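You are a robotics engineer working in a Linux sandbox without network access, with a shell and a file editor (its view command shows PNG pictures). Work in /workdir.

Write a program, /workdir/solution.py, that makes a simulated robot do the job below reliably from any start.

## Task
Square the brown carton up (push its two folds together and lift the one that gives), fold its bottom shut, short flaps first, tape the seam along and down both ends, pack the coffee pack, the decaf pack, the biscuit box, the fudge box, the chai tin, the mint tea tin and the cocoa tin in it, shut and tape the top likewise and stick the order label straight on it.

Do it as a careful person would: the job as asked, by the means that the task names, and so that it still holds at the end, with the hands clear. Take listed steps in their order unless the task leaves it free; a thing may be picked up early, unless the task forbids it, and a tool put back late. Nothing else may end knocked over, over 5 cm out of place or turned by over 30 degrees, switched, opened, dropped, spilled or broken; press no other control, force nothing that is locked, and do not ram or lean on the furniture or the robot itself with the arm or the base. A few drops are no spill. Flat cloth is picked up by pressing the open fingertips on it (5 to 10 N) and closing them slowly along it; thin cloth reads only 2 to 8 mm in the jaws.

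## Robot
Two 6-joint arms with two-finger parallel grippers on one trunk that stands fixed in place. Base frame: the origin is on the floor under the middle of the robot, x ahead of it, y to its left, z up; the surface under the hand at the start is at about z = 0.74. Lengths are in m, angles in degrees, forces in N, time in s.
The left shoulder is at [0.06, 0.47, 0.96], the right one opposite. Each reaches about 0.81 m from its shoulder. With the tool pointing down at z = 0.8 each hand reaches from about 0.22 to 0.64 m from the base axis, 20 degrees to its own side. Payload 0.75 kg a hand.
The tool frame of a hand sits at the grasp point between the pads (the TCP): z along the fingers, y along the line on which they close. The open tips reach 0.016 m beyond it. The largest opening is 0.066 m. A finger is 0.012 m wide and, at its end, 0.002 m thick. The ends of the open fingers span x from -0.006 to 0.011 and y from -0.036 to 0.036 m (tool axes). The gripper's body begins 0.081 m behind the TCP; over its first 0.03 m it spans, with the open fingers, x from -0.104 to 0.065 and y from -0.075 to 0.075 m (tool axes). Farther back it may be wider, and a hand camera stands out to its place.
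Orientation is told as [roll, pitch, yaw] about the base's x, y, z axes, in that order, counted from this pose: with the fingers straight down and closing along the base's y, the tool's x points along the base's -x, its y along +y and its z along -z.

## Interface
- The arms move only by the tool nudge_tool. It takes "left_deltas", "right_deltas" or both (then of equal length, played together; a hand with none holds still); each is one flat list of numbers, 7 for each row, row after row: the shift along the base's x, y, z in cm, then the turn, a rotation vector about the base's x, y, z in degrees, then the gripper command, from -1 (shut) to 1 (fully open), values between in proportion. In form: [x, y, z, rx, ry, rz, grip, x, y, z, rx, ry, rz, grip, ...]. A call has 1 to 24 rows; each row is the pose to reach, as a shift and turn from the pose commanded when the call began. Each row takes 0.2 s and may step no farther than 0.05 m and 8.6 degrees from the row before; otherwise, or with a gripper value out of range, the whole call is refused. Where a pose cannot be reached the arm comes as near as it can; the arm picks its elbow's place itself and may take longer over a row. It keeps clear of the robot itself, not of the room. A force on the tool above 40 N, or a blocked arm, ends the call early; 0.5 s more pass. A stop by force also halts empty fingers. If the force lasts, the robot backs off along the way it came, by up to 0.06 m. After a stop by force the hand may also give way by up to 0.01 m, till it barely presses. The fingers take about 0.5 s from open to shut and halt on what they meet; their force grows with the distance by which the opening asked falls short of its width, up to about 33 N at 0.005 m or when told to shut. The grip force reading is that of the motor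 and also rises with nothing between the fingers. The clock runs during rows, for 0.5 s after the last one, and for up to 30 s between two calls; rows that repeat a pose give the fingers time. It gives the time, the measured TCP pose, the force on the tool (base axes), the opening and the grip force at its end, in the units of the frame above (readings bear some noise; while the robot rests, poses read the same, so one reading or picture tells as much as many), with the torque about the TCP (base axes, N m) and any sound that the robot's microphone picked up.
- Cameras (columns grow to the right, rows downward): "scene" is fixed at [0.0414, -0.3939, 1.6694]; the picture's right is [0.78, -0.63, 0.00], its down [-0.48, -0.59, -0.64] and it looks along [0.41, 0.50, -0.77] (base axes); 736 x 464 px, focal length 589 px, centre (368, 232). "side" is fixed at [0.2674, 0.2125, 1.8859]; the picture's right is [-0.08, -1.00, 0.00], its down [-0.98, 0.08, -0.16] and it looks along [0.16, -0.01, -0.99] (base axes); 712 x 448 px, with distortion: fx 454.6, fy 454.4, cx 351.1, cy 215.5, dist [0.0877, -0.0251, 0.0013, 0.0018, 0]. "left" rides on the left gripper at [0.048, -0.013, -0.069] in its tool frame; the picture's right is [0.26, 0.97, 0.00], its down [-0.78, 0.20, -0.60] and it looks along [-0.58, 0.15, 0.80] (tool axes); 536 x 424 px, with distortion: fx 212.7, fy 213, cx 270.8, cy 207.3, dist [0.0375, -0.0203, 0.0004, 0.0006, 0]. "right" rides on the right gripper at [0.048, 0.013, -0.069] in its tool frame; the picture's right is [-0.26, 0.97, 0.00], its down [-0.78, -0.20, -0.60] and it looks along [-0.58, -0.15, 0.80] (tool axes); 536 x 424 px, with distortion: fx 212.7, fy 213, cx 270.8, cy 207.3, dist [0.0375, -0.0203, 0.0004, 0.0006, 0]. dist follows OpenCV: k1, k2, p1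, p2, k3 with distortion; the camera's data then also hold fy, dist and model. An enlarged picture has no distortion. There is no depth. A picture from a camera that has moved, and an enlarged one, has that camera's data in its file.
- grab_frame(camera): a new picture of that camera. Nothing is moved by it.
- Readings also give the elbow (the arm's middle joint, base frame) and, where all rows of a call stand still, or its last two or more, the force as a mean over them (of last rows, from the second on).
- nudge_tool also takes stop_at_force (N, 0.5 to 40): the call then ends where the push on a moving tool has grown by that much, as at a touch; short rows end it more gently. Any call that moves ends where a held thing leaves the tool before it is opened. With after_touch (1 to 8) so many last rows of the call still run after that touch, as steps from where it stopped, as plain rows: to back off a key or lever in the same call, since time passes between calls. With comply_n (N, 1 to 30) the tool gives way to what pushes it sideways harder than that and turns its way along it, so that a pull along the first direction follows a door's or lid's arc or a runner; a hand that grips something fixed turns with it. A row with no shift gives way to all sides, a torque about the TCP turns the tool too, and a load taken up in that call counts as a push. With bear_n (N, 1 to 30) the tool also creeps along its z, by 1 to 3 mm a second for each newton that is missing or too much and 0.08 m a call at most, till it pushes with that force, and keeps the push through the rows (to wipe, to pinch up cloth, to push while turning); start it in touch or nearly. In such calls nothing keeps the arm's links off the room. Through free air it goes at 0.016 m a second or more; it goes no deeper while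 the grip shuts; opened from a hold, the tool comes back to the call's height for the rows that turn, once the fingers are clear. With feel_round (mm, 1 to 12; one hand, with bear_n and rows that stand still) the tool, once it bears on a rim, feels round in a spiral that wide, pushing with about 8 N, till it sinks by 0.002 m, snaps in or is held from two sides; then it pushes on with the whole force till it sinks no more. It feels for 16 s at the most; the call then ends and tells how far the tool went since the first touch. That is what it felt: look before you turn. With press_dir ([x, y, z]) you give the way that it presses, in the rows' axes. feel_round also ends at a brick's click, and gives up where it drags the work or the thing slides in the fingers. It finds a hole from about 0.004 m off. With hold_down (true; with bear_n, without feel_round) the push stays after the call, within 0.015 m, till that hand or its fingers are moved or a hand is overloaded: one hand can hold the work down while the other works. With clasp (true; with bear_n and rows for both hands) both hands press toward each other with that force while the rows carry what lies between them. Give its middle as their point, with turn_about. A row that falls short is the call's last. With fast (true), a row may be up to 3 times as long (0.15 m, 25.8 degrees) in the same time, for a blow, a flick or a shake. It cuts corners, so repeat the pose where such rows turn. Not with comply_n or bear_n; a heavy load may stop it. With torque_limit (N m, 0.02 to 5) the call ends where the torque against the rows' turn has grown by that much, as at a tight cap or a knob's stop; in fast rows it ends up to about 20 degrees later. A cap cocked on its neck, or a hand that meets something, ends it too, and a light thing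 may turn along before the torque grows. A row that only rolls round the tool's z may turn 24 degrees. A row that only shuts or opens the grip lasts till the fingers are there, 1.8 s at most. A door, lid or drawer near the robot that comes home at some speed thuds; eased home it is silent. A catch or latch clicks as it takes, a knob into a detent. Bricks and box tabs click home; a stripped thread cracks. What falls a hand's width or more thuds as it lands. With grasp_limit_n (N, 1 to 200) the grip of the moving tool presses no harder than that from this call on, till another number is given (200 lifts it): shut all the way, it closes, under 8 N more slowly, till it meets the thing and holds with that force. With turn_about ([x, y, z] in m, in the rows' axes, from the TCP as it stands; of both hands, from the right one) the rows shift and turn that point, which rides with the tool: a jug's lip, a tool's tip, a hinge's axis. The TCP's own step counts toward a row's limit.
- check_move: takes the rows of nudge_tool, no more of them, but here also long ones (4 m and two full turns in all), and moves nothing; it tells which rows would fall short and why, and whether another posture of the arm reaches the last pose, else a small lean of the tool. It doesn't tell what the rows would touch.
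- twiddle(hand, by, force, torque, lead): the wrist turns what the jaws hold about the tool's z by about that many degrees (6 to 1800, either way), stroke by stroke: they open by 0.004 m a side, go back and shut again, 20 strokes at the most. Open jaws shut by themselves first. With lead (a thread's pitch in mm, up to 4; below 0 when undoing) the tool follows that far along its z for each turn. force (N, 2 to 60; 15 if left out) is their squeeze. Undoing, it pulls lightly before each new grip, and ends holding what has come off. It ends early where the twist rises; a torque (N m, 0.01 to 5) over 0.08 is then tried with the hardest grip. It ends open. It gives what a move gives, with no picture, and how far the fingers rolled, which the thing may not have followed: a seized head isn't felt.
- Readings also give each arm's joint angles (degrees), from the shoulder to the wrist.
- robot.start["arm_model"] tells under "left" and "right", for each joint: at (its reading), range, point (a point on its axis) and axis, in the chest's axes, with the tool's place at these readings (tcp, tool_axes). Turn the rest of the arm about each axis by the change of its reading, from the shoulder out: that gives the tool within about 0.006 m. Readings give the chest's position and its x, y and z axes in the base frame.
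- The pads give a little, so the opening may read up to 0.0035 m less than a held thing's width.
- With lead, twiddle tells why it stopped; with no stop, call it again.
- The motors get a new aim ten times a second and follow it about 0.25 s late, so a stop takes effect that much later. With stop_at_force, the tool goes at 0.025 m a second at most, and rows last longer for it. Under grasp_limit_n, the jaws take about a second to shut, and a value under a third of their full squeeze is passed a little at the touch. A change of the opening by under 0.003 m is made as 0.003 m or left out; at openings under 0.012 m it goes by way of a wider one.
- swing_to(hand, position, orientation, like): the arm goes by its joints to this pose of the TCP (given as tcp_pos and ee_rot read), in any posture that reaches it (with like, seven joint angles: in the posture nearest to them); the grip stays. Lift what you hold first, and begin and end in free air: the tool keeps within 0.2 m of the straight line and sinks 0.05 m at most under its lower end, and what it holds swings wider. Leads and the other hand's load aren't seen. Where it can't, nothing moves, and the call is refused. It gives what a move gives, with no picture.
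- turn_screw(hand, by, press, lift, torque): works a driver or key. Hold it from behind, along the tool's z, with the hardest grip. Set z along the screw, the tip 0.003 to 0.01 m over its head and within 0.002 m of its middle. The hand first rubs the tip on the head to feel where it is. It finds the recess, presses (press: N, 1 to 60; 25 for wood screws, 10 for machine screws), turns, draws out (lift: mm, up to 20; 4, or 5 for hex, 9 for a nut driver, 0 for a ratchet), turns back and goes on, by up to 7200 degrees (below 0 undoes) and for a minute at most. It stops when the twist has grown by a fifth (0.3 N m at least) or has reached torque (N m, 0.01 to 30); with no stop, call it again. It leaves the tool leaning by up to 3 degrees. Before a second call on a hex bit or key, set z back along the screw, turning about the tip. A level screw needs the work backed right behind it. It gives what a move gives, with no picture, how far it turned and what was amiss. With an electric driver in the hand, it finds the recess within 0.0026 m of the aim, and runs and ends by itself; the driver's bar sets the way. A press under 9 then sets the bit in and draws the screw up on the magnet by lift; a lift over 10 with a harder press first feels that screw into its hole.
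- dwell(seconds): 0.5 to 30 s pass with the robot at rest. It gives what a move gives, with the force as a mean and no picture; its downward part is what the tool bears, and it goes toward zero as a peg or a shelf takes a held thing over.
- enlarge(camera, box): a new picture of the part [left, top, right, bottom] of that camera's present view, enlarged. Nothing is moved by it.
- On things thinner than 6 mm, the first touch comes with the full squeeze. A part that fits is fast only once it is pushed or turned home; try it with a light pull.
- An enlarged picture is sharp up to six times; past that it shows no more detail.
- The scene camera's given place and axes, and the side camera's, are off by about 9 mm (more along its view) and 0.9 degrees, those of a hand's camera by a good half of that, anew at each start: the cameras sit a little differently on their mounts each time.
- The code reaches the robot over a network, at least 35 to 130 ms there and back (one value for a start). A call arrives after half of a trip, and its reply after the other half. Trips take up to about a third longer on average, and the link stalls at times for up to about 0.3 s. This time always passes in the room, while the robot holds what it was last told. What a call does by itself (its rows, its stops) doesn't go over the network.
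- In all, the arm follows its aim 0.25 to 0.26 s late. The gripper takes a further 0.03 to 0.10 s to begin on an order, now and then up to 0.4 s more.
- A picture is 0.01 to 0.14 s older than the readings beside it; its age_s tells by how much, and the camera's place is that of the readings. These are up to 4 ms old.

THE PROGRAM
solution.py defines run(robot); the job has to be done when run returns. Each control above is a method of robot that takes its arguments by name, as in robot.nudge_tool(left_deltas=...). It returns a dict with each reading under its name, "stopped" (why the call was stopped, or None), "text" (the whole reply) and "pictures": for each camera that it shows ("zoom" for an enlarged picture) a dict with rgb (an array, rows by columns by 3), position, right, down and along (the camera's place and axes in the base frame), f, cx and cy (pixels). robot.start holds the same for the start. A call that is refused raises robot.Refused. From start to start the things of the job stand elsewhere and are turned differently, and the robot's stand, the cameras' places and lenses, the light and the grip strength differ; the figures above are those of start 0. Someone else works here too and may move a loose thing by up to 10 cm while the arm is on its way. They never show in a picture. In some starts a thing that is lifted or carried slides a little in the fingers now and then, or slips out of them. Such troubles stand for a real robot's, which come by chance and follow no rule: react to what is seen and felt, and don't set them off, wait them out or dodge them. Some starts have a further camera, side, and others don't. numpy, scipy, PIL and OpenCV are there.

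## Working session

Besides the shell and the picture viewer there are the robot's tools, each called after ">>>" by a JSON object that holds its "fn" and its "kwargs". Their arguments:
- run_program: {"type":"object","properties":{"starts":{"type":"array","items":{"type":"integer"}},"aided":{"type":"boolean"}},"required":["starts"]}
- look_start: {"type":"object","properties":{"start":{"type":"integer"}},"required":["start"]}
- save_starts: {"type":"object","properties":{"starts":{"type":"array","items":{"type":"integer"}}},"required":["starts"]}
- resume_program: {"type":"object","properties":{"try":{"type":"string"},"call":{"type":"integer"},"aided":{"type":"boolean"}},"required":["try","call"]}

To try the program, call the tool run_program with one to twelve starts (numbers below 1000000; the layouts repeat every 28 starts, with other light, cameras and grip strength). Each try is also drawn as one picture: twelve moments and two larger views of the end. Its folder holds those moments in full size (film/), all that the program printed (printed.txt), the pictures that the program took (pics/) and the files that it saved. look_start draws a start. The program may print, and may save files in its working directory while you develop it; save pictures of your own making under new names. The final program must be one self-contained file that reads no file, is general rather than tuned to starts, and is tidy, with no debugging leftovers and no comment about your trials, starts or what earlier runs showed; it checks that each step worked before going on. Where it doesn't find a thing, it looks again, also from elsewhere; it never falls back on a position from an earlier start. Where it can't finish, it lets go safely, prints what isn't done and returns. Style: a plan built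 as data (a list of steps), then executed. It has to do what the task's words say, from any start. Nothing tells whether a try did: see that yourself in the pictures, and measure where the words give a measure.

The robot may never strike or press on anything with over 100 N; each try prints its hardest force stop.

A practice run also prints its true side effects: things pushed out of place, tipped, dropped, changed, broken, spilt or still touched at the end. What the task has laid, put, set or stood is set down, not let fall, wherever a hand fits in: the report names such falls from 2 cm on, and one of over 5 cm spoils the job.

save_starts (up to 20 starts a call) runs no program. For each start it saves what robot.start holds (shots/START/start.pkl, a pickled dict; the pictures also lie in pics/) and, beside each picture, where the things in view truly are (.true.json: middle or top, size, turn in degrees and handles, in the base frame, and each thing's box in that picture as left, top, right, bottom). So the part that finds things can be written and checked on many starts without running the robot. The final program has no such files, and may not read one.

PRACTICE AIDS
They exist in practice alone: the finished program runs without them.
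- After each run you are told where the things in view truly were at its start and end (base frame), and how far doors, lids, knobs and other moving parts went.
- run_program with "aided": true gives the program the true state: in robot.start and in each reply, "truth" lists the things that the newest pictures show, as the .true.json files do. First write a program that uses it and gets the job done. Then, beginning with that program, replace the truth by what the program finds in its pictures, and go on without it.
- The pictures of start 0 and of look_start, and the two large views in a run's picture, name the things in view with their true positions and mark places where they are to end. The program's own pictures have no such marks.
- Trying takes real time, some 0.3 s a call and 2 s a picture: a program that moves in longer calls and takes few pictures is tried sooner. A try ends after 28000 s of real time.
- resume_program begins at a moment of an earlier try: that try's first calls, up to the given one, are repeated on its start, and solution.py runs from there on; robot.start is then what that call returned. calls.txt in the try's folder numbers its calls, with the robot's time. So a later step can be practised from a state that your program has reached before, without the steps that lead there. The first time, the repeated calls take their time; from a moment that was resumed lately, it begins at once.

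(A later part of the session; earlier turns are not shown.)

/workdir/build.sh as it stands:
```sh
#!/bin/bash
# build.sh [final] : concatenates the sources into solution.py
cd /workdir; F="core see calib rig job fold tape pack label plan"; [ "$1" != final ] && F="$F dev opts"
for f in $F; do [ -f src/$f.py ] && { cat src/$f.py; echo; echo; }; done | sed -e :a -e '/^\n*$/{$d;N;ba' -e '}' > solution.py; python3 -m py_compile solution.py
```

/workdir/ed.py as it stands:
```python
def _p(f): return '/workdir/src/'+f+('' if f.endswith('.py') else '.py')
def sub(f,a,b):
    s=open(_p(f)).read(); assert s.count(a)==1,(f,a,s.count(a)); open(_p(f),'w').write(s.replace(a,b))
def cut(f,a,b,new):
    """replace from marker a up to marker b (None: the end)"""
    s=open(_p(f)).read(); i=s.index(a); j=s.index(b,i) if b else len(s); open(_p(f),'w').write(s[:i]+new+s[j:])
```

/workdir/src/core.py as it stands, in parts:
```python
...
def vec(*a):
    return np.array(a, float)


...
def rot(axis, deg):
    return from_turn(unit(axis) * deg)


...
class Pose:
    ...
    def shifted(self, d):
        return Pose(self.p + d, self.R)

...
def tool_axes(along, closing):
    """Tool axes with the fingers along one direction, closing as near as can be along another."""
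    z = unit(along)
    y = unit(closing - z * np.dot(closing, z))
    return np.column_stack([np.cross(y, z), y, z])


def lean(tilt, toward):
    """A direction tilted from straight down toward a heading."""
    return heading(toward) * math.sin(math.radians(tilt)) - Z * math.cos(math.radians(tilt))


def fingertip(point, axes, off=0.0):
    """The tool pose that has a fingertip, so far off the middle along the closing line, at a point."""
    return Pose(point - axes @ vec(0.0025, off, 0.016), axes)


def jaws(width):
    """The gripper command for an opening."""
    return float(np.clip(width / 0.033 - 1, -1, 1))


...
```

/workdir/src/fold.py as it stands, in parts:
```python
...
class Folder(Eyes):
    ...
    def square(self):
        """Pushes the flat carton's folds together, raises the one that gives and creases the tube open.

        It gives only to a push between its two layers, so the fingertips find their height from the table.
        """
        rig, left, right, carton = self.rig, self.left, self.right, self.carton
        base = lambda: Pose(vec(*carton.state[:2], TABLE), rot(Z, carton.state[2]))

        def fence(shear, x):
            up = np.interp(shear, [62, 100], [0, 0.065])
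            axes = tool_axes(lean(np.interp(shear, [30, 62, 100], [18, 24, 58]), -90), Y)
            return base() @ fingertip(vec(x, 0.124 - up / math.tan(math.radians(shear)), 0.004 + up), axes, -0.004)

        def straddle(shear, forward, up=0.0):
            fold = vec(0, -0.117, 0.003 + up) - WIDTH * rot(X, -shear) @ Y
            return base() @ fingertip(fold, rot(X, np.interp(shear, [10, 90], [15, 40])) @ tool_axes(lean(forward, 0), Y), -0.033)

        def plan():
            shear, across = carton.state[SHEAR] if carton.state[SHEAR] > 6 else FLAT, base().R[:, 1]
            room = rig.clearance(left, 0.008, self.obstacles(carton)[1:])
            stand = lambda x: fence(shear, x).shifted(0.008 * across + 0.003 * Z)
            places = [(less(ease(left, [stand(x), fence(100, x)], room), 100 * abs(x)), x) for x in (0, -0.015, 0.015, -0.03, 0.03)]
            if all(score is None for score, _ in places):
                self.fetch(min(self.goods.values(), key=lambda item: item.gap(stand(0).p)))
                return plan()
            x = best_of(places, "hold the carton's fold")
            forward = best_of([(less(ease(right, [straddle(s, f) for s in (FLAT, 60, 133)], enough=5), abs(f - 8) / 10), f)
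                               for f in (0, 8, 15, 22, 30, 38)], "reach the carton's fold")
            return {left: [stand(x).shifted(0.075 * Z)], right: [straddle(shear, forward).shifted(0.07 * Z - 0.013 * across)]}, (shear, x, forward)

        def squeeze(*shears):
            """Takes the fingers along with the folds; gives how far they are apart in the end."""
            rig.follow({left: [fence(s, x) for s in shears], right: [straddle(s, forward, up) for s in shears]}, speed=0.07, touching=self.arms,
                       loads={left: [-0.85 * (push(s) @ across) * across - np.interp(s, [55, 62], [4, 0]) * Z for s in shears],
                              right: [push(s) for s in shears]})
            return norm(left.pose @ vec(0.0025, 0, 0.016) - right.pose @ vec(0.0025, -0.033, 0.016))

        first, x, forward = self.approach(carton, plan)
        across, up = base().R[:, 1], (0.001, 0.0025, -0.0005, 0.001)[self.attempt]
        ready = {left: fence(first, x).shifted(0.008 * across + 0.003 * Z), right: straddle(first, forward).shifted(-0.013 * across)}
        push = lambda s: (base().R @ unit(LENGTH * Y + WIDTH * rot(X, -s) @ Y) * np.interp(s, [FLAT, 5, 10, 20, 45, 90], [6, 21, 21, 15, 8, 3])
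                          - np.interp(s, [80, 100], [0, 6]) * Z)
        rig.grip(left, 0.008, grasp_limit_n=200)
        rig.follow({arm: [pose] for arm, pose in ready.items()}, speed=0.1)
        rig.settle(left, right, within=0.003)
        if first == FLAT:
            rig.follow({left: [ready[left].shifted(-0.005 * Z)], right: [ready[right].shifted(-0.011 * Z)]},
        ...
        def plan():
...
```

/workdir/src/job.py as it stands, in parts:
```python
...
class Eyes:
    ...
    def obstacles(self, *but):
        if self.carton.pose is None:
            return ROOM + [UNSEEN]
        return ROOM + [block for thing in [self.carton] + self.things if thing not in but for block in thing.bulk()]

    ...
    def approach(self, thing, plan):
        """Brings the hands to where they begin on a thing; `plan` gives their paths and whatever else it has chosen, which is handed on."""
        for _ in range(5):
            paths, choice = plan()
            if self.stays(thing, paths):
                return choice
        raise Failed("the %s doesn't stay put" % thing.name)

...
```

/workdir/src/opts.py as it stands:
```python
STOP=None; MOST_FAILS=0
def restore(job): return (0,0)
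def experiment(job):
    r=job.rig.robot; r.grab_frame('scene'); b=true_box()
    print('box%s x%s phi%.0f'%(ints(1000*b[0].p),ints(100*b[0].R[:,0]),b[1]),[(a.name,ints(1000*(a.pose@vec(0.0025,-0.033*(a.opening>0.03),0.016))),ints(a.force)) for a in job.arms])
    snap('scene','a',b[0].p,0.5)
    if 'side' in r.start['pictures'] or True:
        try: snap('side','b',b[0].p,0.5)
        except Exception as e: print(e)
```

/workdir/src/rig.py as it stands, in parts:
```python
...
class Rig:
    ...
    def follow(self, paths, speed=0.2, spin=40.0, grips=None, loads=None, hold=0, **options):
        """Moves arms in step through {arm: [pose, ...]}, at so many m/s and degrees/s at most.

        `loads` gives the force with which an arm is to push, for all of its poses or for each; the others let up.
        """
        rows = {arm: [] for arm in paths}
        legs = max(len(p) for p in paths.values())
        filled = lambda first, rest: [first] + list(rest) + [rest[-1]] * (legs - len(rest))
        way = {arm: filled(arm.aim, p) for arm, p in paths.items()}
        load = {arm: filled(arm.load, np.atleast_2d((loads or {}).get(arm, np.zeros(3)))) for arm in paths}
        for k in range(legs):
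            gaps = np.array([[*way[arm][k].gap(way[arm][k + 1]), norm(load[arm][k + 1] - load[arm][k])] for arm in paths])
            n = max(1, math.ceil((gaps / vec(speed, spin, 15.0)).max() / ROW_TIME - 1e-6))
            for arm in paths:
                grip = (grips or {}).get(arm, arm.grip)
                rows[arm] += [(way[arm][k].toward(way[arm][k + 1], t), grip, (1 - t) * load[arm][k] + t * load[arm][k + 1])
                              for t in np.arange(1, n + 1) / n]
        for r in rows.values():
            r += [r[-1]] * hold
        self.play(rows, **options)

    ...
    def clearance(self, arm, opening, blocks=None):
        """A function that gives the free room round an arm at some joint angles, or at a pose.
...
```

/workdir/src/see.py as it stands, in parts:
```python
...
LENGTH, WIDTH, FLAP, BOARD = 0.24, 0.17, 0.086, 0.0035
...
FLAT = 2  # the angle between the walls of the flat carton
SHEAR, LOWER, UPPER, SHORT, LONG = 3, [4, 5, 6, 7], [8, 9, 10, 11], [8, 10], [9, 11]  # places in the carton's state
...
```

View /workdir/v/a.png

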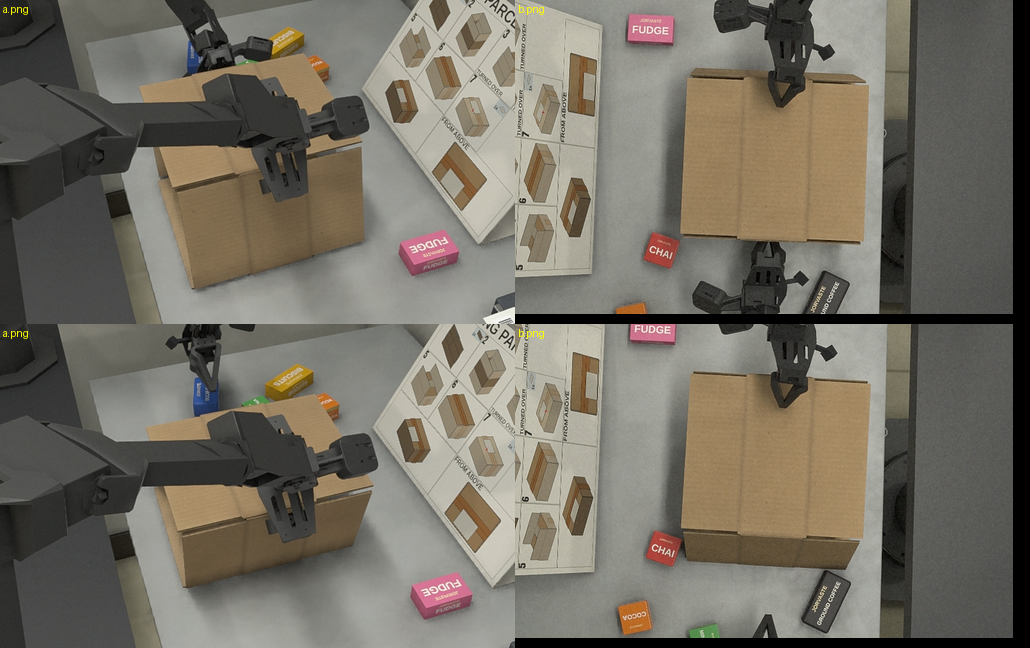

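```bash
cd /workdir && cat src/see.py
```

```text
# ---------------------------------------------------------------- pictures

TABLE = 0.74


class View:
    """A picture with the camera that took it."""

    def __init__(self, data, arm=None):
        self.rgb = np.ascontiguousarray(data["rgb"])
        R = np.column_stack([data["right"], data["down"], data["along"]])
        self.pose = self.told = Pose(data["position"], Rotation.from_matrix(R).as_matrix())
        self.K = np.array([[data["f"], 0, data["cx"]], [0, data.get("fy", data["f"]), data["cy"]], [0, 0, 1.0]])
        self.dist = np.array(data.get("dist", np.zeros(5)), float)
        self.size = np.array(self.rgb.shape[1::-1])
        self.clear = np.ones(self.rgb.shape[:2], bool)
        self.arm, self.masks = arm, {}
        if arm:
            self.joints = arm.joints
            self.in_hand = arm.told.inv() @ self.told
            self.tool = arm.chain(arm.joints)[2].inv() @ arm.told
            self.place()

    def place(self):
        """Puts a hand camera where the arm's calibration says it was."""
        arm = self.arm
        self.pose = arm.chain(self.joints + arm.offsets)[2] @ self.tool @ arm.lens @ self.in_hand

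    def grey(self):
        """Samples of the table's colour."""
        grid = np.array([[x, y, TABLE] for x in np.arange(0.3, 0.62, 0.01) for y in np.arange(-0.6, 0.6, 0.01)])
        rgb = self.at(self.rgb, self.project(grid[self.sees(grid)])).astype(float)
        return rgb[(rgb.min(1) > 0.75 * rgb.max(1)) & (rgb.max(1) > 45)]

    def balance(self, grey):
        """Scales the colours so that the table is 1 in each."""
        self.light = cv2.GaussianBlur((self.rgb / grey).astype(np.float32), (0, 0), 0.7)
        self.hsv = cv2.cvtColor(self.light, cv2.COLOR_RGB2HSV)

    def at(self, picture, pixels):
        px = np.clip(pixels.astype(int), 0, self.size - 1)
        return picture[px[:, 1], px[:, 0]]

    def sees(self, points, margin=2):
        c, px = self.pose.inv() @ points, self.project(points)
        ahead = c[:, 2] > 0.55 * np.hypot(c[:, 0], c[:, 1]) + 0.01
        return ahead & np.all((px > margin) & (px < self.size - margin), 1) & self.at(self.clear, px)

    def project(self, points):
        c = self.pose.inv() @ np.atleast_2d(points)
        depth = np.maximum(c[:, 2], 1e-3)
        x, y = c[:, 0] / depth, c[:, 1] / depth
        k1, k2, p1, p2, k3 = self.dist
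        r2 = np.minimum(x * x + y * y, 3.0)
        g = 1 + r2 * (k1 + r2 * (k2 + r2 * k3))
        u = x * g + 2 * p1 * x * y + p2 * (r2 + 2 * x * x)
        v = y * g + 2 * p2 * x * y + p1 * (r2 + 2 * y * y)
        return np.column_stack([u * self.K[0, 0] + self.K[0, 2], v * self.K[1, 1] + self.K[1, 2]])

    def sights(self, pixels):
        """The directions of pixels, in the camera's axes."""
        if not len(pixels):
            return np.zeros((0, 3))
        n = cv2.undistortPoints(np.asarray(pixels, float).reshape(-1, 1, 2), self.K, self.dist).reshape(-1, 2)
        return units(np.column_stack([n, np.ones(len(n))]))

    def on_level(self, pixels, z):
        d = self.sights(pixels) @ self.pose.R.T
        return self.pose.p + d * ((z - self.pose.p[2]) / np.minimum(d[:, 2], -1e-3))[:, None]


def units(v):
    return v / np.linalg.norm(v, axis=-1, keepdims=True)


class Colour:
    """A hue with the saturation and brightness (the table's is 1) that go with it."""

    def __init__(self, hue, spread, saturation, brightness=(0.15, 9.0), tint=None):
        self.hue, self.spread, self.saturation, self.brightness = hue, spread, saturation, brightness
        rgb = cv2.cvtColor(np.float32([[[hue, 1, 1]]]), cv2.COLOR_HSV2RGB)[0, 0]
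        self.tint = np.float32(unit(rgb - rgb.mean()) if tint is None else tint)

    def mask(self, view, pale=False):
        """Where a picture shows it; a pale face, seen aslant, counts only if that is asked for."""
        least = min(self.saturation[0], 0.33) if pale else self.saturation[0]
        if (self, least) not in view.masks:
            h, s, v = cv2.split(view.hsv)
            view.masks[self, least] = ((np.abs(wrap(h - self.hue)) <= self.spread) & (s >= least) & (s <= self.saturation[1])
                                       & (v >= self.brightness[0]) & (v <= self.brightness[1]))
        return view.masks[self, least]


CARD = Colour(32, 11, (0.24, 0.66))
VIVID = Colour(0, 180, (0.35, 1))
ROLL = Colour(31, 11, (0.33, 1))
RED = Colour(3, 11, (0.5, 1))
BLACK = Colour(0, 180, (0, 0.4), (0, 0.55), tint=-np.ones(3) / 6)
DARK = Colour(0, 180, (0, 0.4), (0, 0.4))
WHITE = Colour(0, 180, (0, 0.25), (1.15, 9), tint=np.ones(3) / 6)

# ---------------------------------------------------------------- shapes


def block(size, at=(0, 0, 0), rounded=0.0):
    """The corners of a block that stands on the point given."""
    signs = np.array([[a, b, c] for a in (-1, 1) for b in (-1, 1) for c in (-1, 1)])
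    cuts = 0.586 * rounded * (1 - np.eye(3)) if rounded else np.zeros((1, 3))
    return np.vstack([signs * (np.array(size) / 2 - cut) for cut in cuts]) + at + Z * size[2] / 2


def drum(radius, height, at):
    return np.array([heading(a) * radius + Z * z for a in range(0, 360, 15) for z in (0, height)]) + at


def edges_of(points):
    """The edges of a convex body: for each, its two ends and the normals of its two faces."""
    hull = ConvexHull(points)
    normal = hull.equations[:, :3]
    return np.array([[*points[np.delete(corners, k)], normal[i], normal[j]]
                     for i, corners in enumerate(hull.simplices) for k, j in enumerate(hull.neighbors[i])
                     if i < j and normal[i] @ normal[j] < 0.999])


def border(a, b, face, outward):
    """The free edge of a thin sheet."""
    return [a, b, face, unit(0.05 * outward - face)]


class Thing:
    """A rigid thing of coloured parts, [(colour, edges), ...].

    It is searched for by blocks, [(colour, size, foot), ...], and kept clear of by its bulk, (size, foot);
    in a hand, by balls that cover it.
    """

    def __init__(self, name, parts, blocks, period=180, bulk=None):
        self.name, self.parts, self.blocks, self.period = name, parts, blocks, period
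        self.size, self.foot = map(np.array, bulk or blocks[0][1:])
        self.state = self.pose = None
        self.pieces, self.on_table = [self], True
        self.weight, self.centre, self.contact = 0.8, Z * self.size[2] / 2, np.zeros(3)
        self.balls = np.array([[*self.centre + x * (self.size[0] - self.size[1]) * X, 0.03] for x in (-0.5, 0, 0.5)])

    def arrange(self, state):
        """Stands it on the table at (x, y, yaw)."""
        self.state = np.array(state, float)
        self.pose = Pose(vec(*state[:2], TABLE), rot(Z, state[2]))

    def bulk(self):
        return [(self.pose @ Pose(self.foot + Z * self.size[2] / 2), self.size)] if self.pose and self.on_table else []

    def gap(self, point):
        """How far from a point its bulk lies, seen from above."""
        return norm(np.maximum(np.abs(self.pose.inv() @ vec(*point[:2], TABLE) - self.foot) - self.size / 2, 0)[:2])

    def shadow(self, view):
        return np.zeros(view.clear.shape, bool)


def place_of(pose):
    return vec(*pose.p[:2], math.degrees(math.atan2(pose.R[1, 0], pose.R[0, 0])))


def packet(name, size, colour, rounded=0.0):
    return Thing(name, [(colour, edges_of(block(size, rounded=rounded)))], [(colour, size, (0, 0, 0))])


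def tin(name, colour):
    shape = np.vstack([block((0.0454, 0.0454, 0.001)), block((0.0474, 0.0474, 0.0001), (0, 0, 0.0357))])
    return Thing(name, [(colour, edges_of(shape))], [(colour, (0.048, 0.048, 0.036), (0, 0, 0))], 90)


def goods():
    return [packet("coffee pack", (0.095, 0.048, 0.034), BLACK, 0.006),
            packet("decaf pack", (0.095, 0.048, 0.034), Colour(223, 14, (0.42, 1)), 0.0065),
            packet("biscuit box", (0.1, 0.045, 0.03), Colour(43, 7, (0.62, 1))),
            packet("fudge box", (0.075, 0.045, 0.028), Colour(338, 12, (0.28, 0.8))),
            tin("chai tin", Colour(3, 11, (0.36, 1))),
            tin("mint tea tin", Colour(115, 30, (0.22, 1))),
            tin("cocoa tin", Colour(22, 7, (0.55, 1)))]


def flat_carton():
    """The flat carton about its middle: the flaps' edges lie along y, the folds along x."""
    edges = [border(vec(0.137 * s, -0.202, 0.0138), vec(0.137 * s, 0.032, 0.0138), Z, s * X) for s in (-1, 1)]
    for y, low, high in ((-0.204, 0.006, 0.0138), (0.203, 0.0005, 0.008)):
        edges += [[vec(-0.045, y, z), vec(0.045, y, z), face, Y * np.sign(y)] for z, face in ((low, -Z), (high, Z))]
        edges += [[vec(0.055 * s, y - 0.001 * np.sign(y), z), vec(0.128 * s, y - 0.001 * np.sign(y), z), face, Y * np.sign(y)]
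                  for s in (-1, 1) for z, face in ((low, -Z), (high, Z))]
    return Thing("flat carton", [(CARD, np.array(edges))], [(CARD, (0.272, 0.407, 0.004), (0, 0, 0.006))])


def tape_gun():
    """The gun lying on its side, about the middle of its outline: x runs from the handle to the roller."""
    handle, roll = (RED, (0.1305, 0.022, 0.03), (-0.08825, -0.017, 0.014)), (0.036, 0.0085, 0.005)
    parts = [(RED, block(*handle[1:], 0.006)), (ROLL, drum(0.054, 0.048, roll)), (RED, drum(0.0357, 0.001, roll + 0.0474 * Z))]
    gun = Thing("tape gun", [(colour, edges_of(shape)) for colour, shape in parts],
                [handle, (RED, (0.06, 0.06, 0.002), (*roll[:2], 0.052))], 360, ((0.307, 0.125, 0.058), (0, 0, 0)))
    gun.weight, gun.centre, gun.contact = 5.5, vec(0.025, -0.005, 0.029), vec(0.1415, -0.0505, 0.029)
    gun.balls = np.array([[x, -0.017, 0.029, 0.02] for x in (-0.14, -0.11, -0.08)]
                         + [[0.036, 0.0085, 0.029, 0.06], [0.095, -0.025, 0.029, 0.035], [0.138, -0.044, 0.029, 0.032]])
    return gun


def order_label(height=0.075):
    """The label, so high over the table, with the bulk of its feeder: x runs from its free end inward."""
    size, foot = (0.114, 0.076, 0.0002), (0, 0, height)
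    label = Thing("order label", [(WHITE, edges_of(block(size, foot)))], [(WHITE, size, foot)], 180, ((0.15, 0.11, height), (0.018, 0, 0)))
    label.weight, label.balls = 0.0, np.array([[0, 0, height - drop, 0.045] for drop in (0.015, 0.05)])
    return label


LENGTH, WIDTH, FLAP, BOARD = 0.24, 0.17, 0.086, 0.0035
SPANS, HINGES = vec(WIDTH, LENGTH, WIDTH, LENGTH), vec(0.047, 0.051, 0.047, 0.051)  # of the walls toward +x, +y, -x and -y
PANELS = np.column_stack([np.r_[SPANS + 2 * BOARD, SPANS - 0.006, SPANS - 0.006], np.full(12, BOARD), np.r_[2 * HINGES, np.full(8, FLAP)]])
SEAM = np.array([[x, 0, BOARD / 2] for x in np.linspace(-0.11, 0.11, 23)])
FLAT = 2  # the angle between the walls of the flat carton
SHEAR, LOWER, UPPER, SHORT, LONG = 3, [4, 5, 6, 7], [8, 9, 10, 11], [8, 10], [9, 11]  # places in the carton's state


class Carton:
    """Four walls and eight flaps; its x runs along the long walls, its z along the tube.

    Its state holds x, y, yaw, the angle between the walls and how far each flap is folded in. Lying, it is
    placed by the wall that it lies on, else by its middle. A flap has the same number as a piece and in the state.
    """

    name = "carton"

    def __init__(self):
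        self.pieces = [Thing("panel", [(CARD, edges_of(block(size)))], [(CARD, size, (0, 0, 0))]) for size in PANELS]
        self.state = self.pose = None
        self.lying = self.on_table = True

    def arrange(self, state):
        self.state = np.array(state, float)
        facing, across = heading(90 - state[SHEAR]), heading(180 - state[SHEAR])
        outward = np.tile([facing, Y, -facing, -Y], (3, 1))
        middles = np.tile([X * LENGTH, across * WIDTH, -X * LENGTH, -across * WIDTH], (3, 1)) / 2 + outward * BOARD / 2
        folds = np.radians(np.r_[np.zeros(4), state[4:]])[:, None]
        up = np.repeat([Z, -Z, Z], 4, 0) * np.cos(folds) - outward * np.sin(folds)
        along = np.cross(Z, outward)
        R = rot(Z, state[2]) @ (np.column_stack([Y, Z, X]) if self.lying else np.eye(3))
        axes = R @ np.stack([along, np.cross(up, along), up], 2)
        feet = (middles + np.r_[-HINGES, -HINGES, HINGES][:, None] * Z) @ R.T
        corners = feet[:, None] + (np.array([[-0.5, 0, 0], [0.5, 0, 0], [0.5, 0, 1], [-0.5, 0, 1]]) * PANELS[:, None]) @ axes.transpose(0, 2, 1)
        lowest = (corners[..., 2].min(1) - np.abs(axes[:, 2, 1]) * BOARD / 2).min()
        self.pose = Pose(vec(*(state[:2] - self.lying * (R @ middles[3])[:2]), TABLE - lowest), R)
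        self.corners = corners + self.pose.p
        for piece, foot, own in zip(self.pieces, feet, axes):
            piece.pose = Pose(self.pose.p + foot, own)

    def expect(self, places, values):
        state = self.state.copy()
        state[places] = values
        self.arrange(state)

    @property
    def top(self):
        """The frame in the middle between the upper long flaps' hinges."""
        return self.pose @ Pose(Z * HINGES[1])

    def bulk(self):
        return [block for piece in self.pieces for block in piece.bulk()] if self.on_table else []

    def shadow(self, view, shrink=1):
        """Where a picture, made so many times smaller, should show it."""
        mask = np.zeros(view.size[::-1] // shrink, np.uint8)
        for corners in view.project(self.corners.reshape(-1, 3)).reshape(-1, 4, 2):
            cv2.fillConvexPoly(mask, np.int32(16 * np.clip(corners / shrink - 0.5, -1500, 1500)), 1, shift=4)
        return mask > 0


# ---------------------------------------------------------------- fitting


def solve(misses, x, sigma, soft, rounds=4, likely=None):
    """Makes the misses small, paying little heed to those well over `soft`; x keeps within about sigma of what is likely."""
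    likely, x = x if likely is None else likely, np.array(x, float)
    for _ in range(rounds):
        r = misses(x)
        J = np.column_stack([(misses(x + 1e-3 * step) - r) / 1e-3 for step in np.diag(sigma)])
        weight = 0.25 / (soft ** 2 + r ** 2)
        step = np.linalg.solve(J.T @ (J * weight[:, None]) + np.eye(len(x)), -J.T @ (weight * r) - (x - likely) / sigma)
        x += step * sigma
        if np.abs(step).max() < 0.003:
            break
    return x, misses(x)


def trace(view, thing, reach, covered=None):
    """Finds a thing's outline within so many pixels of where it should be, but where other pieces cover the background.

    Gives rows of (sight, edge's start, edge's end), and for how many it looked.
    """
    found, sought = [np.zeros((0, 3, 3))], 0
    eye = thing.pose.inv() @ view.pose.p
    for colour, edges in thing.parts:
        a, b, one, other = edges.transpose(1, 0, 2)
        rim = np.sum(one * (eye - a), 1) * np.sum(other * (eye - a), 1) < 0
        a, b, out = a[rim], b[rim], (one + other)[rim]
        across = units(np.cross(a - eye, b - eye))
        flip = (np.sum(across * out, 1) < 0)[:, None]
        a, b, across = np.where(flip, b, a), np.where(flip, a, b), np.where(flip, -across, across)
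        length = view.K[0, 0] * np.linalg.norm(units(a - eye) - units(b - eye), axis=1)
        count = np.where(length < 3, 0, np.ceil(np.sqrt(length / 2))).astype(int)
        if not count.sum():
            continue
        which = np.repeat(np.arange(len(a)), count)
        points = a[which] + (b - a)[which] * np.concatenate([(np.arange(n) + 1) / (n + 1) for n in count])[:, None]
        px = view.project(thing.pose @ points)
        normal = units(view.project(thing.pose @ (points + 1e-4 * across[which])) - px + 1e-9)
        open_to_view = view.sees(thing.pose @ points, 5) & view.at(view.clear, px + 3 * normal)
        if covered is not None:
            open_to_view &= ~(view.at(covered, px + 2.5 * normal) | view.at(covered, px + 6 * normal))
        steps = np.arange(-reach - 3, reach + 3.1, 0.5)
        line = np.float32(px[:, None] + steps[:, None] * normal[:, None] - 0.5)
        tint = cv2.remap(view.light, line[..., 0], line[..., 1], cv2.INTER_LINEAR) @ colour.tint
        fall = np.minimum(tint[:, 3:-9], tint[:, 1:-11] + 0.05) - np.maximum(tint[:, 9:-3], tint[:, 12:])
        best, rows = 6 + np.argmax(fall * (1 - 0.2 * np.abs(steps[6:-6]) / reach), 1), np.arange(len(px))
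        near = tint[rows[:, None], best[:, None] + np.arange(-4, 5)]
        slope = np.maximum(-np.diff(near, axis=1), 0) ** 2 + 1e-12
        px = px + normal * (steps[best] + slope @ np.arange(-1.75, 1.8, 0.5) / slope.sum(1))[:, None]
        own = colour.mask(view, pale=True)
        open_to_view &= view.at(view.clear, px + 3 * normal)
        if colour is not BLACK:
            open_to_view &= ~view.at(DARK.mask(view), px + 3 * normal)
        ok = open_to_view & (fall[rows, best - 6] > 0.045) & (view.at(own, px - 1.5 * normal) | view.at(own, px - 2.5 * normal))
        found.append(np.stack([view.sights(px[ok]), a[which][ok], b[which][ok]], 1))
        sought += open_to_view.sum()
    return np.concatenate(found), sought


def off_edge(view, thing, traced):
    """By how many pixels traced points lie outside the thing's edges."""
    eye = thing.pose.inv() @ view.pose
    across = units(np.cross(traced[:, 1] - eye.p, traced[:, 2] - eye.p))
    return view.K[0, 0] * np.sum(across * (traced[:, 0] @ eye.R.T), 1)


def paint(views, colour, heights, cells):
    """For places on the table: 1 where the views agree on a body of this colour between two heights, -1 where on none."""
    votes, weights = 0.0, 0.1
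    for view in views:
        mask = cv2.morphologyEx(colour.mask(view).astype(np.uint8), cv2.MORPH_CLOSE, np.ones((5, 5))) > 0
        levels = [np.column_stack([cells, np.full(len(cells), TABLE + z)]) for z in heights]
        seen = np.array([view.sees(points) for points in levels])
        filled = np.all(~seen | [view.at(mask, view.project(points)) for points in levels], 0)
        steep = np.maximum(units(view.pose.p - levels[0])[:, 2], 0) ** 2
        weight = steep * np.where(filled, seen.mean(0), 1.0)
        votes, weights = votes + weight * (2.0 * filled - 1), weights + weight
    return votes / weights


def search(views, thing, area, avoid=(), cell=0.004):
    """The likeliest place (x, y, yaw) of a thing within an area (two corners), and how well it fits, from 0 to 1."""
    reach = max(norm(np.abs(foot[:2]) + np.array(size[:2]) / 2) for _, size, foot in thing.blocks) + 0.015
    half = math.ceil(reach / cell)
    xs, ys = (np.arange(low - half * cell, high + half * cell, cell) for low, high in zip(*area))
    cells = np.stack(np.meshgrid(xs, ys, indexing="ij"), -1)
    maps = [np.float32(paint(views, colour, (foot[2] + 0.25 * size[2], foot[2] + size[2]), cells.reshape(-1, 2))).reshape(cells.shape[:2])
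            for colour, size, foot in thing.blocks]
    free = np.ones(cells.shape[:2], bool)
    for at, radius in avoid:
        free &= np.linalg.norm(cells - at[:2], axis=-1) > radius
    local = np.stack(np.meshgrid(*[np.arange(-half, half + 1) * cell] * 2, indexing="ij"), -1)
    best = (None, -1.0)
    for yaw in np.arange(-thing.period / 2, thing.period / 2, min(15.0, 0.6 / reach)):
        fit = 0.0
        for (_, size, foot), painted in zip(thing.blocks, maps):
            beyond = (np.abs(local @ rot(Z, yaw)[:2, :2] - foot[:2]) - np.array(size[:2]) / 2).max(-1)
            core, ring = (beyond < 0) & (beyond > -0.03), (beyond > 0.002) & (beyond < 0.012)
            fit = fit + cv2.filter2D(painted, -1, np.float32(core / core.sum() - ring / ring.sum()), borderType=cv2.BORDER_CONSTANT)
        fit = np.where(free, fit / 2 / len(maps), -1)[half:-half, half:-half]
        i, j = np.unravel_index(np.argmax(fit), fit.shape)
        if fit[i, j] > best[1]:
            best = (vec(*cells[i + half, j + half], yaw), float(fit[i, j]))
    return best


def refine(views, thing, sigma=(0.05, 0.05, 10)):
    """Fits a thing's state, where sigma lets it vary, to its outline; gives the share of the outline in view that fits."""
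    sigma, state = np.array(sigma, float), thing.state.copy()
    free = sigma > 0
    likely = state[free]
    for reach, soft in ((9, 3.0), (5, 1.2), (3, 0.6)):
        shadows = [thing.shadow(view) for view in views]
        traces = [(view, piece, *trace(view, piece, reach, covered)) for view, covered in zip(views, shadows) for piece in thing.pieces]
        if sum(len(t[2]) for t in traces) < 8:
            return 0.0

        def misses(x):
            state[free] = x
            thing.arrange(state)
            return np.concatenate([off_edge(*t[:3]) for t in traces if len(t[2])])
        left = solve(misses, state[free], sigma[free], soft, likely=likely)[1]
    rim = max(2, 0.5 / norm(views[0].pose.p - thing.pose.p))  # from close by, a rounded edge shows pale
    return float(np.sum((left > -rim) & (left < 2)) / (sum(t[3] for t in traces) + 3))


def climb(score, state, sigma):
    """Steps a state, by ever smaller shares of sigma, to where the score is greatest."""
    best = score(state)
    for size in (1, 0.5, 0.25, 0.12):
        before = -np.inf
        while best > before:
            before = best
            for step in size * np.diag(sigma)[sigma > 0]:
                best, state = max([(best, state)] + [(score(trial), trial) for trial in (state + step, state - step)], key=lambda t: t[0])
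    return state


def match(views, carton, sigma, lookalikes):
    """Lays the carton over the card that the views show, from afar; gives the share of it in view that shows as card.

    What lies within the points of a lookalike doesn't count.
    """
    likely, maps = carton.state, []
    for view in views:
        card = CARD.mask(view)
        shown = np.float32(np.where(card, 1, -1) * (view.clear & (card | ~(BLACK.mask(view) | VIVID.mask(view)))))
        for points in lookalikes:
            if view.sees(points).any():
                cv2.fillConvexPoly(shown, cv2.convexHull(np.int32(np.clip(view.project(points), -1500, 1500))), 0)
        area = (4 * norm(view.pose.p - carton.pose.p) / view.K[0, 0]) ** 2
        maps.append(area * cv2.resize(shown, tuple(view.size // 4), interpolation=cv2.INTER_AREA))
    under = lambda: np.concatenate([shown[carton.shadow(view, 4)] for view, shown in zip(views, maps)])

    def score(state):
        carton.arrange(state)
        return under().sum() - np.repeat([2e-4, 5e-4], [4, 8]) @ (np.abs(state - likely) / np.maximum(sigma, 1e-9))
    state = climb(score, likely, sigma * (np.arange(12) < 3))
    for flap in LONG + SHORT if sigma[UPPER].any() else []:
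        state = max((np.where(np.arange(12) == flap, fold, state) for fold in (state[flap], 0, 30, 60, 90)), key=score)
    carton.arrange(climb(score, state, sigma))
    return float(np.maximum(under(), 0).sum() / (np.abs(under()).sum() + 1e-4))


def taped_share(views, top, line):
    """The share of some points in the top's frame that show tape: it is redder than the card on both sides."""
    def redness(view, side):
        rgb = np.mean([view.at(view.light, view.project(top @ (np.array(line) + y * Y))) for y in side + np.linspace(-0.008, 0.008, 5)], 0)
        return np.log((rgb[:, 0] + 0.01) / (rgb[:, 1] + 0.01))
    shown = [view.sees(top @ line) & (redness(view, 0) > np.maximum(redness(view, 0.048), redness(view, -0.048)) + 0.055) for view in views]
    return float(np.mean(np.any(shown, 0)))
```

```bash
cd /workdir && for d in runs/12[5-9]* runs/13* runs/141*; do [ -f $d/log.txt ] && awk -v d=$d '/STEP 2.0 square/{f=1} f&&/watch t=/{match($0,/phi[0-9]+/); s=s" "substr($0,RSTART,RLENGTH); n++; if(n==3){exit}} END{if(s)print d,s}' $d/log.txt; done
```

```text
runs/125_start3  phi2
runs/127_start2  phi92 phi80 phi81
runs/127_start4  phi92 phi87 phi87
runs/127_start5  phi92 phi89 phi88
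runs/128_start1  phi92 phi89 phi88
runs/128_start2  phi2
runs/128_start3  phi2
runs/128_start8  phi92 phi89 phi88
runs/131_start0  phi92 phi88 phi88
runs/131_start1  phi92 phi89 phi89
runs/131_start2  phi92 phi89 phi88
runs/131_start3  phi91 phi88 phi88
runs/141_start4  phi34 phi34
runs/141_start5  phi2 phi2 phi2
runs/141_start6  phi92 phi89 phi88
runs/141_start7  phi92 phi89 phi88
runs/141_start8  phi92 phi89 phi88
```

```bash
cd /workdir && cat > /tmp/e.py <<'EOF'
from ed import *
sub('rig','''        `loads` gives the force with which an arm is to push, for all of its poses or for each; the others let up.
''','''        `grips` and `loads` give an arm's gripper command and the force with which it is to push, for all of its poses or for each.
''')
sub('rig','''                grip = (grips or {}).get(arm, arm.grip)
''','''                grip = np.broadcast_to((grips or {}).get(arm, arm.grip), legs)[k]
''')
cut('fold','        def straddle(shear, forward, up=0.0):','        def plan():','''        first = FLAT if carton.state[SHEAR] < 6 else min(carton.state[SHEAR], 80)
        width = lambda shear: np.interp(shear, [max(first, 30), max(first + 10, 70)], [0.066, 0.014])

        def straddle(shear, forward, up=0.0):
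            fold = vec(0, -0.117, 0.003 + up) - WIDTH * rot(X, -shear) @ Y
            return base() @ fingertip(fold, rot(X, np.interp(shear, [10, 90], [15, 40])) @ tool_axes(lean(forward, 0), Y), -width(shear) / 2)

''')
sub('fold','''            shear, across = carton.state[SHEAR] if carton.state[SHEAR] > 6 else FLAT, base().R[:, 1]
            room = rig.clearance(left, 0.008, self.obstacles(carton)[1:])
            stand = lambda x: fence(shear, x)''','''            across, room = base().R[:, 1], rig.clearance(left, 0.008, self.obstacles(carton)[1:])
            stand = lambda x: fence(first, x)''')
sub('fold','[straddle(shear, forward).shifted(0.07 * Z - 0.013 * across)]}, (shear, x, forward)','[straddle(first, forward).shifted(0.07 * Z - 0.013 * across)]}, (x, forward)')
sub('fold','''speed=0.07, touching=self.arms,
                       loads={left: [-0.85''','''speed=0.07, touching=self.arms,
                       grips={right: [jaws(width(s)) for s in shears]},
                       loads={left: [-0.85''')
sub('fold','first, x, forward = self.approach(carton, plan)','x, forward = self.approach(carton, plan)')
sub('fold','''        across, up = base().R[:, 1], (0.001, 0.0025, -0.0005, 0.001)[self.attempt]''','''        across, up = base().R[:, 1], (0.001, 0.0025, -0.0005, 0.001)[self.attempt] if first == FLAT else 0.0''')
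sub('fold','''        It gives only to a push between its two layers, so the fingertips find their height from the table.
''','''        It gives only to a push between its two layers, so the fingertips find their height from the table.
        On the way up the right jaws narrow, till they sit on the corner and can press it down.
''')
EOF
./py /tmp/e.py; echo 'STOP=(3,0); MOST_FAILS=0; D["verbose"]=0; D["trace"]=4; D["snaps"]=0' > src/opts.py; ./build.sh; sed -n '/def square/,/def is_square/p' src/fold.py | head -40
```

```text
    def square(self):
        """Pushes the flat carton's folds together, raises the one that gives and creases the tube open.

        It gives only to a push between its two layers, so the fingertips find their height from the table.
        On the way up the right jaws narrow, till they sit on the corner and can press it down.
        """
        rig, left, right, carton = self.rig, self.left, self.right, self.carton
        base = lambda: Pose(vec(*carton.state[:2], TABLE), rot(Z, carton.state[2]))

        def fence(shear, x):
            up = np.interp(shear, [62, 100], [0, 0.065])
            axes = tool_axes(lean(np.interp(shear, [30, 62, 100], [18, 24, 58]), -90), Y)
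            return base() @ fingertip(vec(x, 0.124 - up / math.tan(math.radians(shear)), 0.004 + up), axes, -0.004)

        first = FLAT if carton.state[SHEAR] < 6 else min(carton.state[SHEAR], 80)
        width = lambda shear: np.interp(shear, [max(first, 30), max(first + 10, 70)], [0.066, 0.014])

        def straddle(shear, forward, up=0.0):
            fold = vec(0, -0.117, 0.003 + up) - WIDTH * rot(X, -shear) @ Y
            return base() @ fingertip(fold, rot(X, np.interp(shear, [10, 90], [15, 40])) @ tool_axes(lean(forward, 0), Y), -width(shear) / 2)

        def plan():
            across, room = base().R[:, 1], rig.clearance(left, 0.008, self.obstacles(carton)[1:])
            stand = lambda x: fence(first, x).shifted(0.008 * across + 0.003 * Z)
            places = [(less(ease(left, [stand(x), fence(100, x)], room), 100 * abs(x)), x) for x in (0, -0.015, 0.015, -0.03, 0.03)]
            if all(score is None for score, _ in places):
                self.fetch(min(self.goods.values(), key=lambda item: item.gap(stand(0).p)))
                return plan()
            x = best_of(places, "hold the carton's fold")
            forward = best_of([(less(ease(right, [straddle(s, f) for s in (FLAT, 60, 133)], enough=5), abs(f - 8) / 10), f)
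                               for f in (0, 8, 15, 22, 30, 38)], "reach the carton's fold")
            return {left: [stand(x).shifted(0.075 * Z)], right: [straddle(first, forward).shifted(0.07 * Z - 0.013 * across)]}, (x, forward)

        def squeeze(*shears):
            """Takes the fingers along with the folds; gives how far they are apart in the end."""
            rig.follow({left: [fence(s, x) for s in shears], right: [straddle(s, forward, up) for s in shears]}, speed=0.07, touching=self.arms,
                       grips={right: [jaws(width(s)) for s in shears]},
                       loads={left: [-0.85 * (push(s) @ across) * across - np.interp(s, [55, 62], [4, 0]) * Z for s in shears],
                              right: [push(s) for s in shears]})
            return norm(left.pose @ vec(0.0025, 0, 0.016) - right.pose @ vec(0.0025, -0.033, 0.016))
```

>>> {"fn": "resume_program", "kwargs": {"try": "141_start4", "call": 69, "aided": true}}

```text
start 4: the program ran to its end; ended at 174 s after 58 calls; force stops 0; side effects: none; picture: runs/150_start4/film.png
truly, at the start (base frame, m): brown carton middle [0.4, -0.085, 0.742], turned -90.0 degrees; coffee pack middle [0.304, 0.172, 0.757], turned -114.0 degrees; brown carton inside top [0.355, -0.085, 0.828], turned -90.0 degrees; decaf pack middle [0.42, 0.333, 0.757], turned 74.0 degrees; biscuit box middle [0.461, 0.151, 0.755], turned 24.0 degrees; fudge box middle [0.603, -0.041, 0.754], turned -148.0 degrees; chai tin middle [0.575, 0.096, 0.758], turned 164.0 degrees; mint tea tin middle [0.5, 0.245, 0.758], turned 106.0 degrees; cocoa tin middle [0.618, 0.211, 0.758], turned 14.0 degrees; order label middle [0.645, -0.47, 0.815], turned -90.0 degrees; brown carton left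 bottom flap middle [0.31, -0.05, 0.749], turned to 0.0 degrees (shut 90.0, open 0.0); brown carton front bottom flap middle [0.306, -0.085, 0.742], turned to 0.0 degrees (shut 90.0, open 0.0); brown carton left wall middle [0.4, -0.05, 0.749], turned to 2.0 degrees (shut 90.0, open 0.0); brown carton back bottom flap middle [0.306, -0.255, 0.752], turned to 0.0 degrees (shut 90.0, open 0.0); brown carton back wall middle [0.4, -0.255, 0.752], turned to 178.0 degrees (shut 90.0, open 0.0); brown carton left top flap middle [0.49, -0.05, 0.749], turned to 0.0 degrees (shut 90.0, open 0.0)
truly, at the end (base frame, m): brown carton middle [0.4, -0.115, 0.742], turned -90.0 degrees; coffee pack middle [0.304, 0.172, 0.757], turned -114.0 degrees; brown carton inside top [0.355, -0.115, 0.828], turned -90.0 degrees; decaf pack middle [0.42, 0.333, 0.757], turned 74.0 degrees; biscuit box middle [0.591, 0.323, 0.755], turned -151.0 degrees; fudge box middle [0.608, -0.273, 0.754], turned 179.0 degrees; chai tin middle [0.575, 0.096, 0.758], turned 164.0 degrees; mint tea tin middle [0.5, 0.245, 0.758], turned 106.0 degrees; cocoa tin middle [0.618, 0.211, 0.758], turned 14.0 degrees; order label middle [0.645, -0.47, 0.815], turned -90.0 degrees; brown carton right wall middle [0.399, -0.232, 0.829], turned to 93.0 degrees (shut 90.0, open 0.0); brown carton right top flap middle [0.489, -0.233, 0.828], turned to -0.0 degrees (shut 90.0, open 0.0); brown carton right bottom flap middle [0.309, -0.232, 0.828], turned to -0.0 degrees (shut 90.0, open 0.0); brown carton back wall middle [0.4, -0.106, 0.915], turned to 87.0 degrees (shut 90.0, open 0.0); brown carton left wall middle [0.4, 0.011, 0.828], turned to 93.0 degrees (shut 90.0, open 0.0); brown carton back top flap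 middle [0.494, -0.107, 0.915], turned to 0.0 degrees (shut 90.0, open 0.0)
truly, parts that move: brown carton left bottom flap turns from 90 (shut) to 0 (open) degrees: 0 at the start, 0 to 0 on the way, -0 at the end; brown carton front bottom flap turns from 90 (shut) to 0 (open) degrees: 0 at the start, 0 to 0 on the way, 0 at the end; brown carton left wall turns from 90 (shut) to 0 (open) degrees: 2 at the start, 2 to 135 on the way, 93 at the end; brown carton back bottom flap turns from 90 (shut) to 0 (open) degrees: 0 at the start, 0 to 0 on the way, 0 at the end; brown carton back wall turns from 90 (shut) to 0 (open) degrees: 178 at the start, 45 to 178 on the way, 87 at the end; brown carton left top flap turns from 90 (shut) to 0 (open) degrees: 0 at the start, 0 to 0 on the way, -0 at the end; brown carton back top flap turns from 90 (shut) to 0 (open) degrees: 0 at the start, 0 to 0 on the way, 0 at the end; brown carton right top flap turns from 90 (shut) to 0 (open) degrees: -0 at the start, -0 to -0 on the way, -0 at the end
```

>>> {"fn": "resume_program", "kwargs": {"try": "141_start4", "call": 103, "aided": true}}

```text
start 4: the program ran to its end; ended at 214 s after 46 calls; force stops 0; side effects: none; picture: runs/151_start4/film.png
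truly, at the start (base frame, m): brown carton middle [0.4, -0.085, 0.742], turned -90.0 degrees; coffee pack middle [0.304, 0.172, 0.757], turned -114.0 degrees; brown carton inside top [0.355, -0.085, 0.828], turned -90.0 degrees; decaf pack middle [0.42, 0.333, 0.757], turned 74.0 degrees; biscuit box middle [0.461, 0.151, 0.755], turned 24.0 degrees; fudge box middle [0.603, -0.041, 0.754], turned -148.0 degrees; chai tin middle [0.575, 0.096, 0.758], turned 164.0 degrees; mint tea tin middle [0.5, 0.245, 0.758], turned 106.0 degrees; cocoa tin middle [0.618, 0.211, 0.758], turned 14.0 degrees; order label middle [0.645, -0.47, 0.815], turned -90.0 degrees; brown carton left bottom flap middle [0.31, -0.05, 0.749], turned to 0.0 degrees (shut 90.0, open 0.0); brown carton front bottom flap middle [0.306, -0.085, 0.742], turned to 0.0 degrees (shut 90.0, open 0.0); brown carton left wall middle [0.4, -0.05, 0.749], turned to 2.0 degrees (shut 90.0, open 0.0); brown carton back bottom flap middle [0.306, -0.255, 0.752], turned to 0.0 degrees (shut 90.0, open 0.0); brown carton back wall middle [0.4, -0.255, 0.752], turned to 178.0 degrees (shut 90.0, open 0.0); brown carton left top flap middle [0.49, -0.05, 0.749], turned to 0.0 degrees (shut 90.0, open 0.0)
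truly, at the end (base frame, m): brown carton middle [0.396, 0.096, 0.742], turned -83.0 degrees; coffee pack middle [0.294, 0.289, 0.757], turned -156.0 degrees; brown carton inside top [0.352, 0.091, 0.828], turned -83.0 degrees; decaf pack middle [0.42, 0.333, 0.757], turned 74.0 degrees; biscuit box middle [0.591, 0.323, 0.755], turned -151.0 degrees; fudge box middle [0.608, -0.273, 0.754], turned 179.0 degrees; chai tin middle [0.575, 0.096, 0.758], turned 164.0 degrees; mint tea tin middle [0.5, 0.306, 0.758], turned 96.0 degrees; cocoa tin middle [0.618, 0.211, 0.758], turned 14.0 degrees; order label middle [0.645, -0.47, 0.815], turned -90.0 degrees; brown carton left wall middle [0.381, 0.22, 0.829], turned to 92.2 degrees (shut 90.0, open 0.0); brown carton right wall middle [0.41, -0.021, 0.829], turned to 92.2 degrees (shut 90.0, open 0.0); brown carton right bottom flap middle [0.321, -0.033, 0.829], turned to -0.0 degrees (shut 90.0, open 0.0); brown carton left top flap middle [0.47, 0.231, 0.829], turned to 1.0 degrees (shut 90.0, open 0.0); brown carton back wall middle [0.395, 0.103, 0.915], turned to 87.8 degrees (shut 90.0, open 0.0); brown carton back top flap middle [0.488, 0.114, 0.915], turned to 0.1 degrees (shut 90.0, open 0.0)
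truly, parts that move: brown carton left bottom flap turns from 90 (shut) to 0 (open) degrees: 0 at the start, 0 to 0.7 on the way, 0.7 at the end; brown carton front bottom flap turns from 90 (shut) to 0 (open) degrees: 0 at the start, 0 to 0 on the way, 0 at the end; brown carton left wall turns from 90 (shut) to 0 (open) degrees: 2 at the start, 2 to 135 on the way, 92.2 at the end; brown carton back bottom flap turns from 90 (shut) to 0 (open) degrees: 0 at the start, -0.2 to 0.1 on the way, -0.2 at the end; brown carton back wall turns from 90 (shut) to 0 (open) degrees: 178 at the start, 45 to 178 on the way, 87.8 at the end; brown carton left top flap turns from 90 (shut) to 0 (open) degrees: 0 at the start, 0 to 1 on the way, 1 at the end; brown carton right wall turns from 90 (shut) to 0 (open) degrees: 103.2 at the start, 34.2 to 135 on the way, 92.2 at the end; brown carton right bottom flap turns from 90 (shut) to 0 (open) degrees: -0 at the start, -0 to -0 on the way, -0 at the end
```

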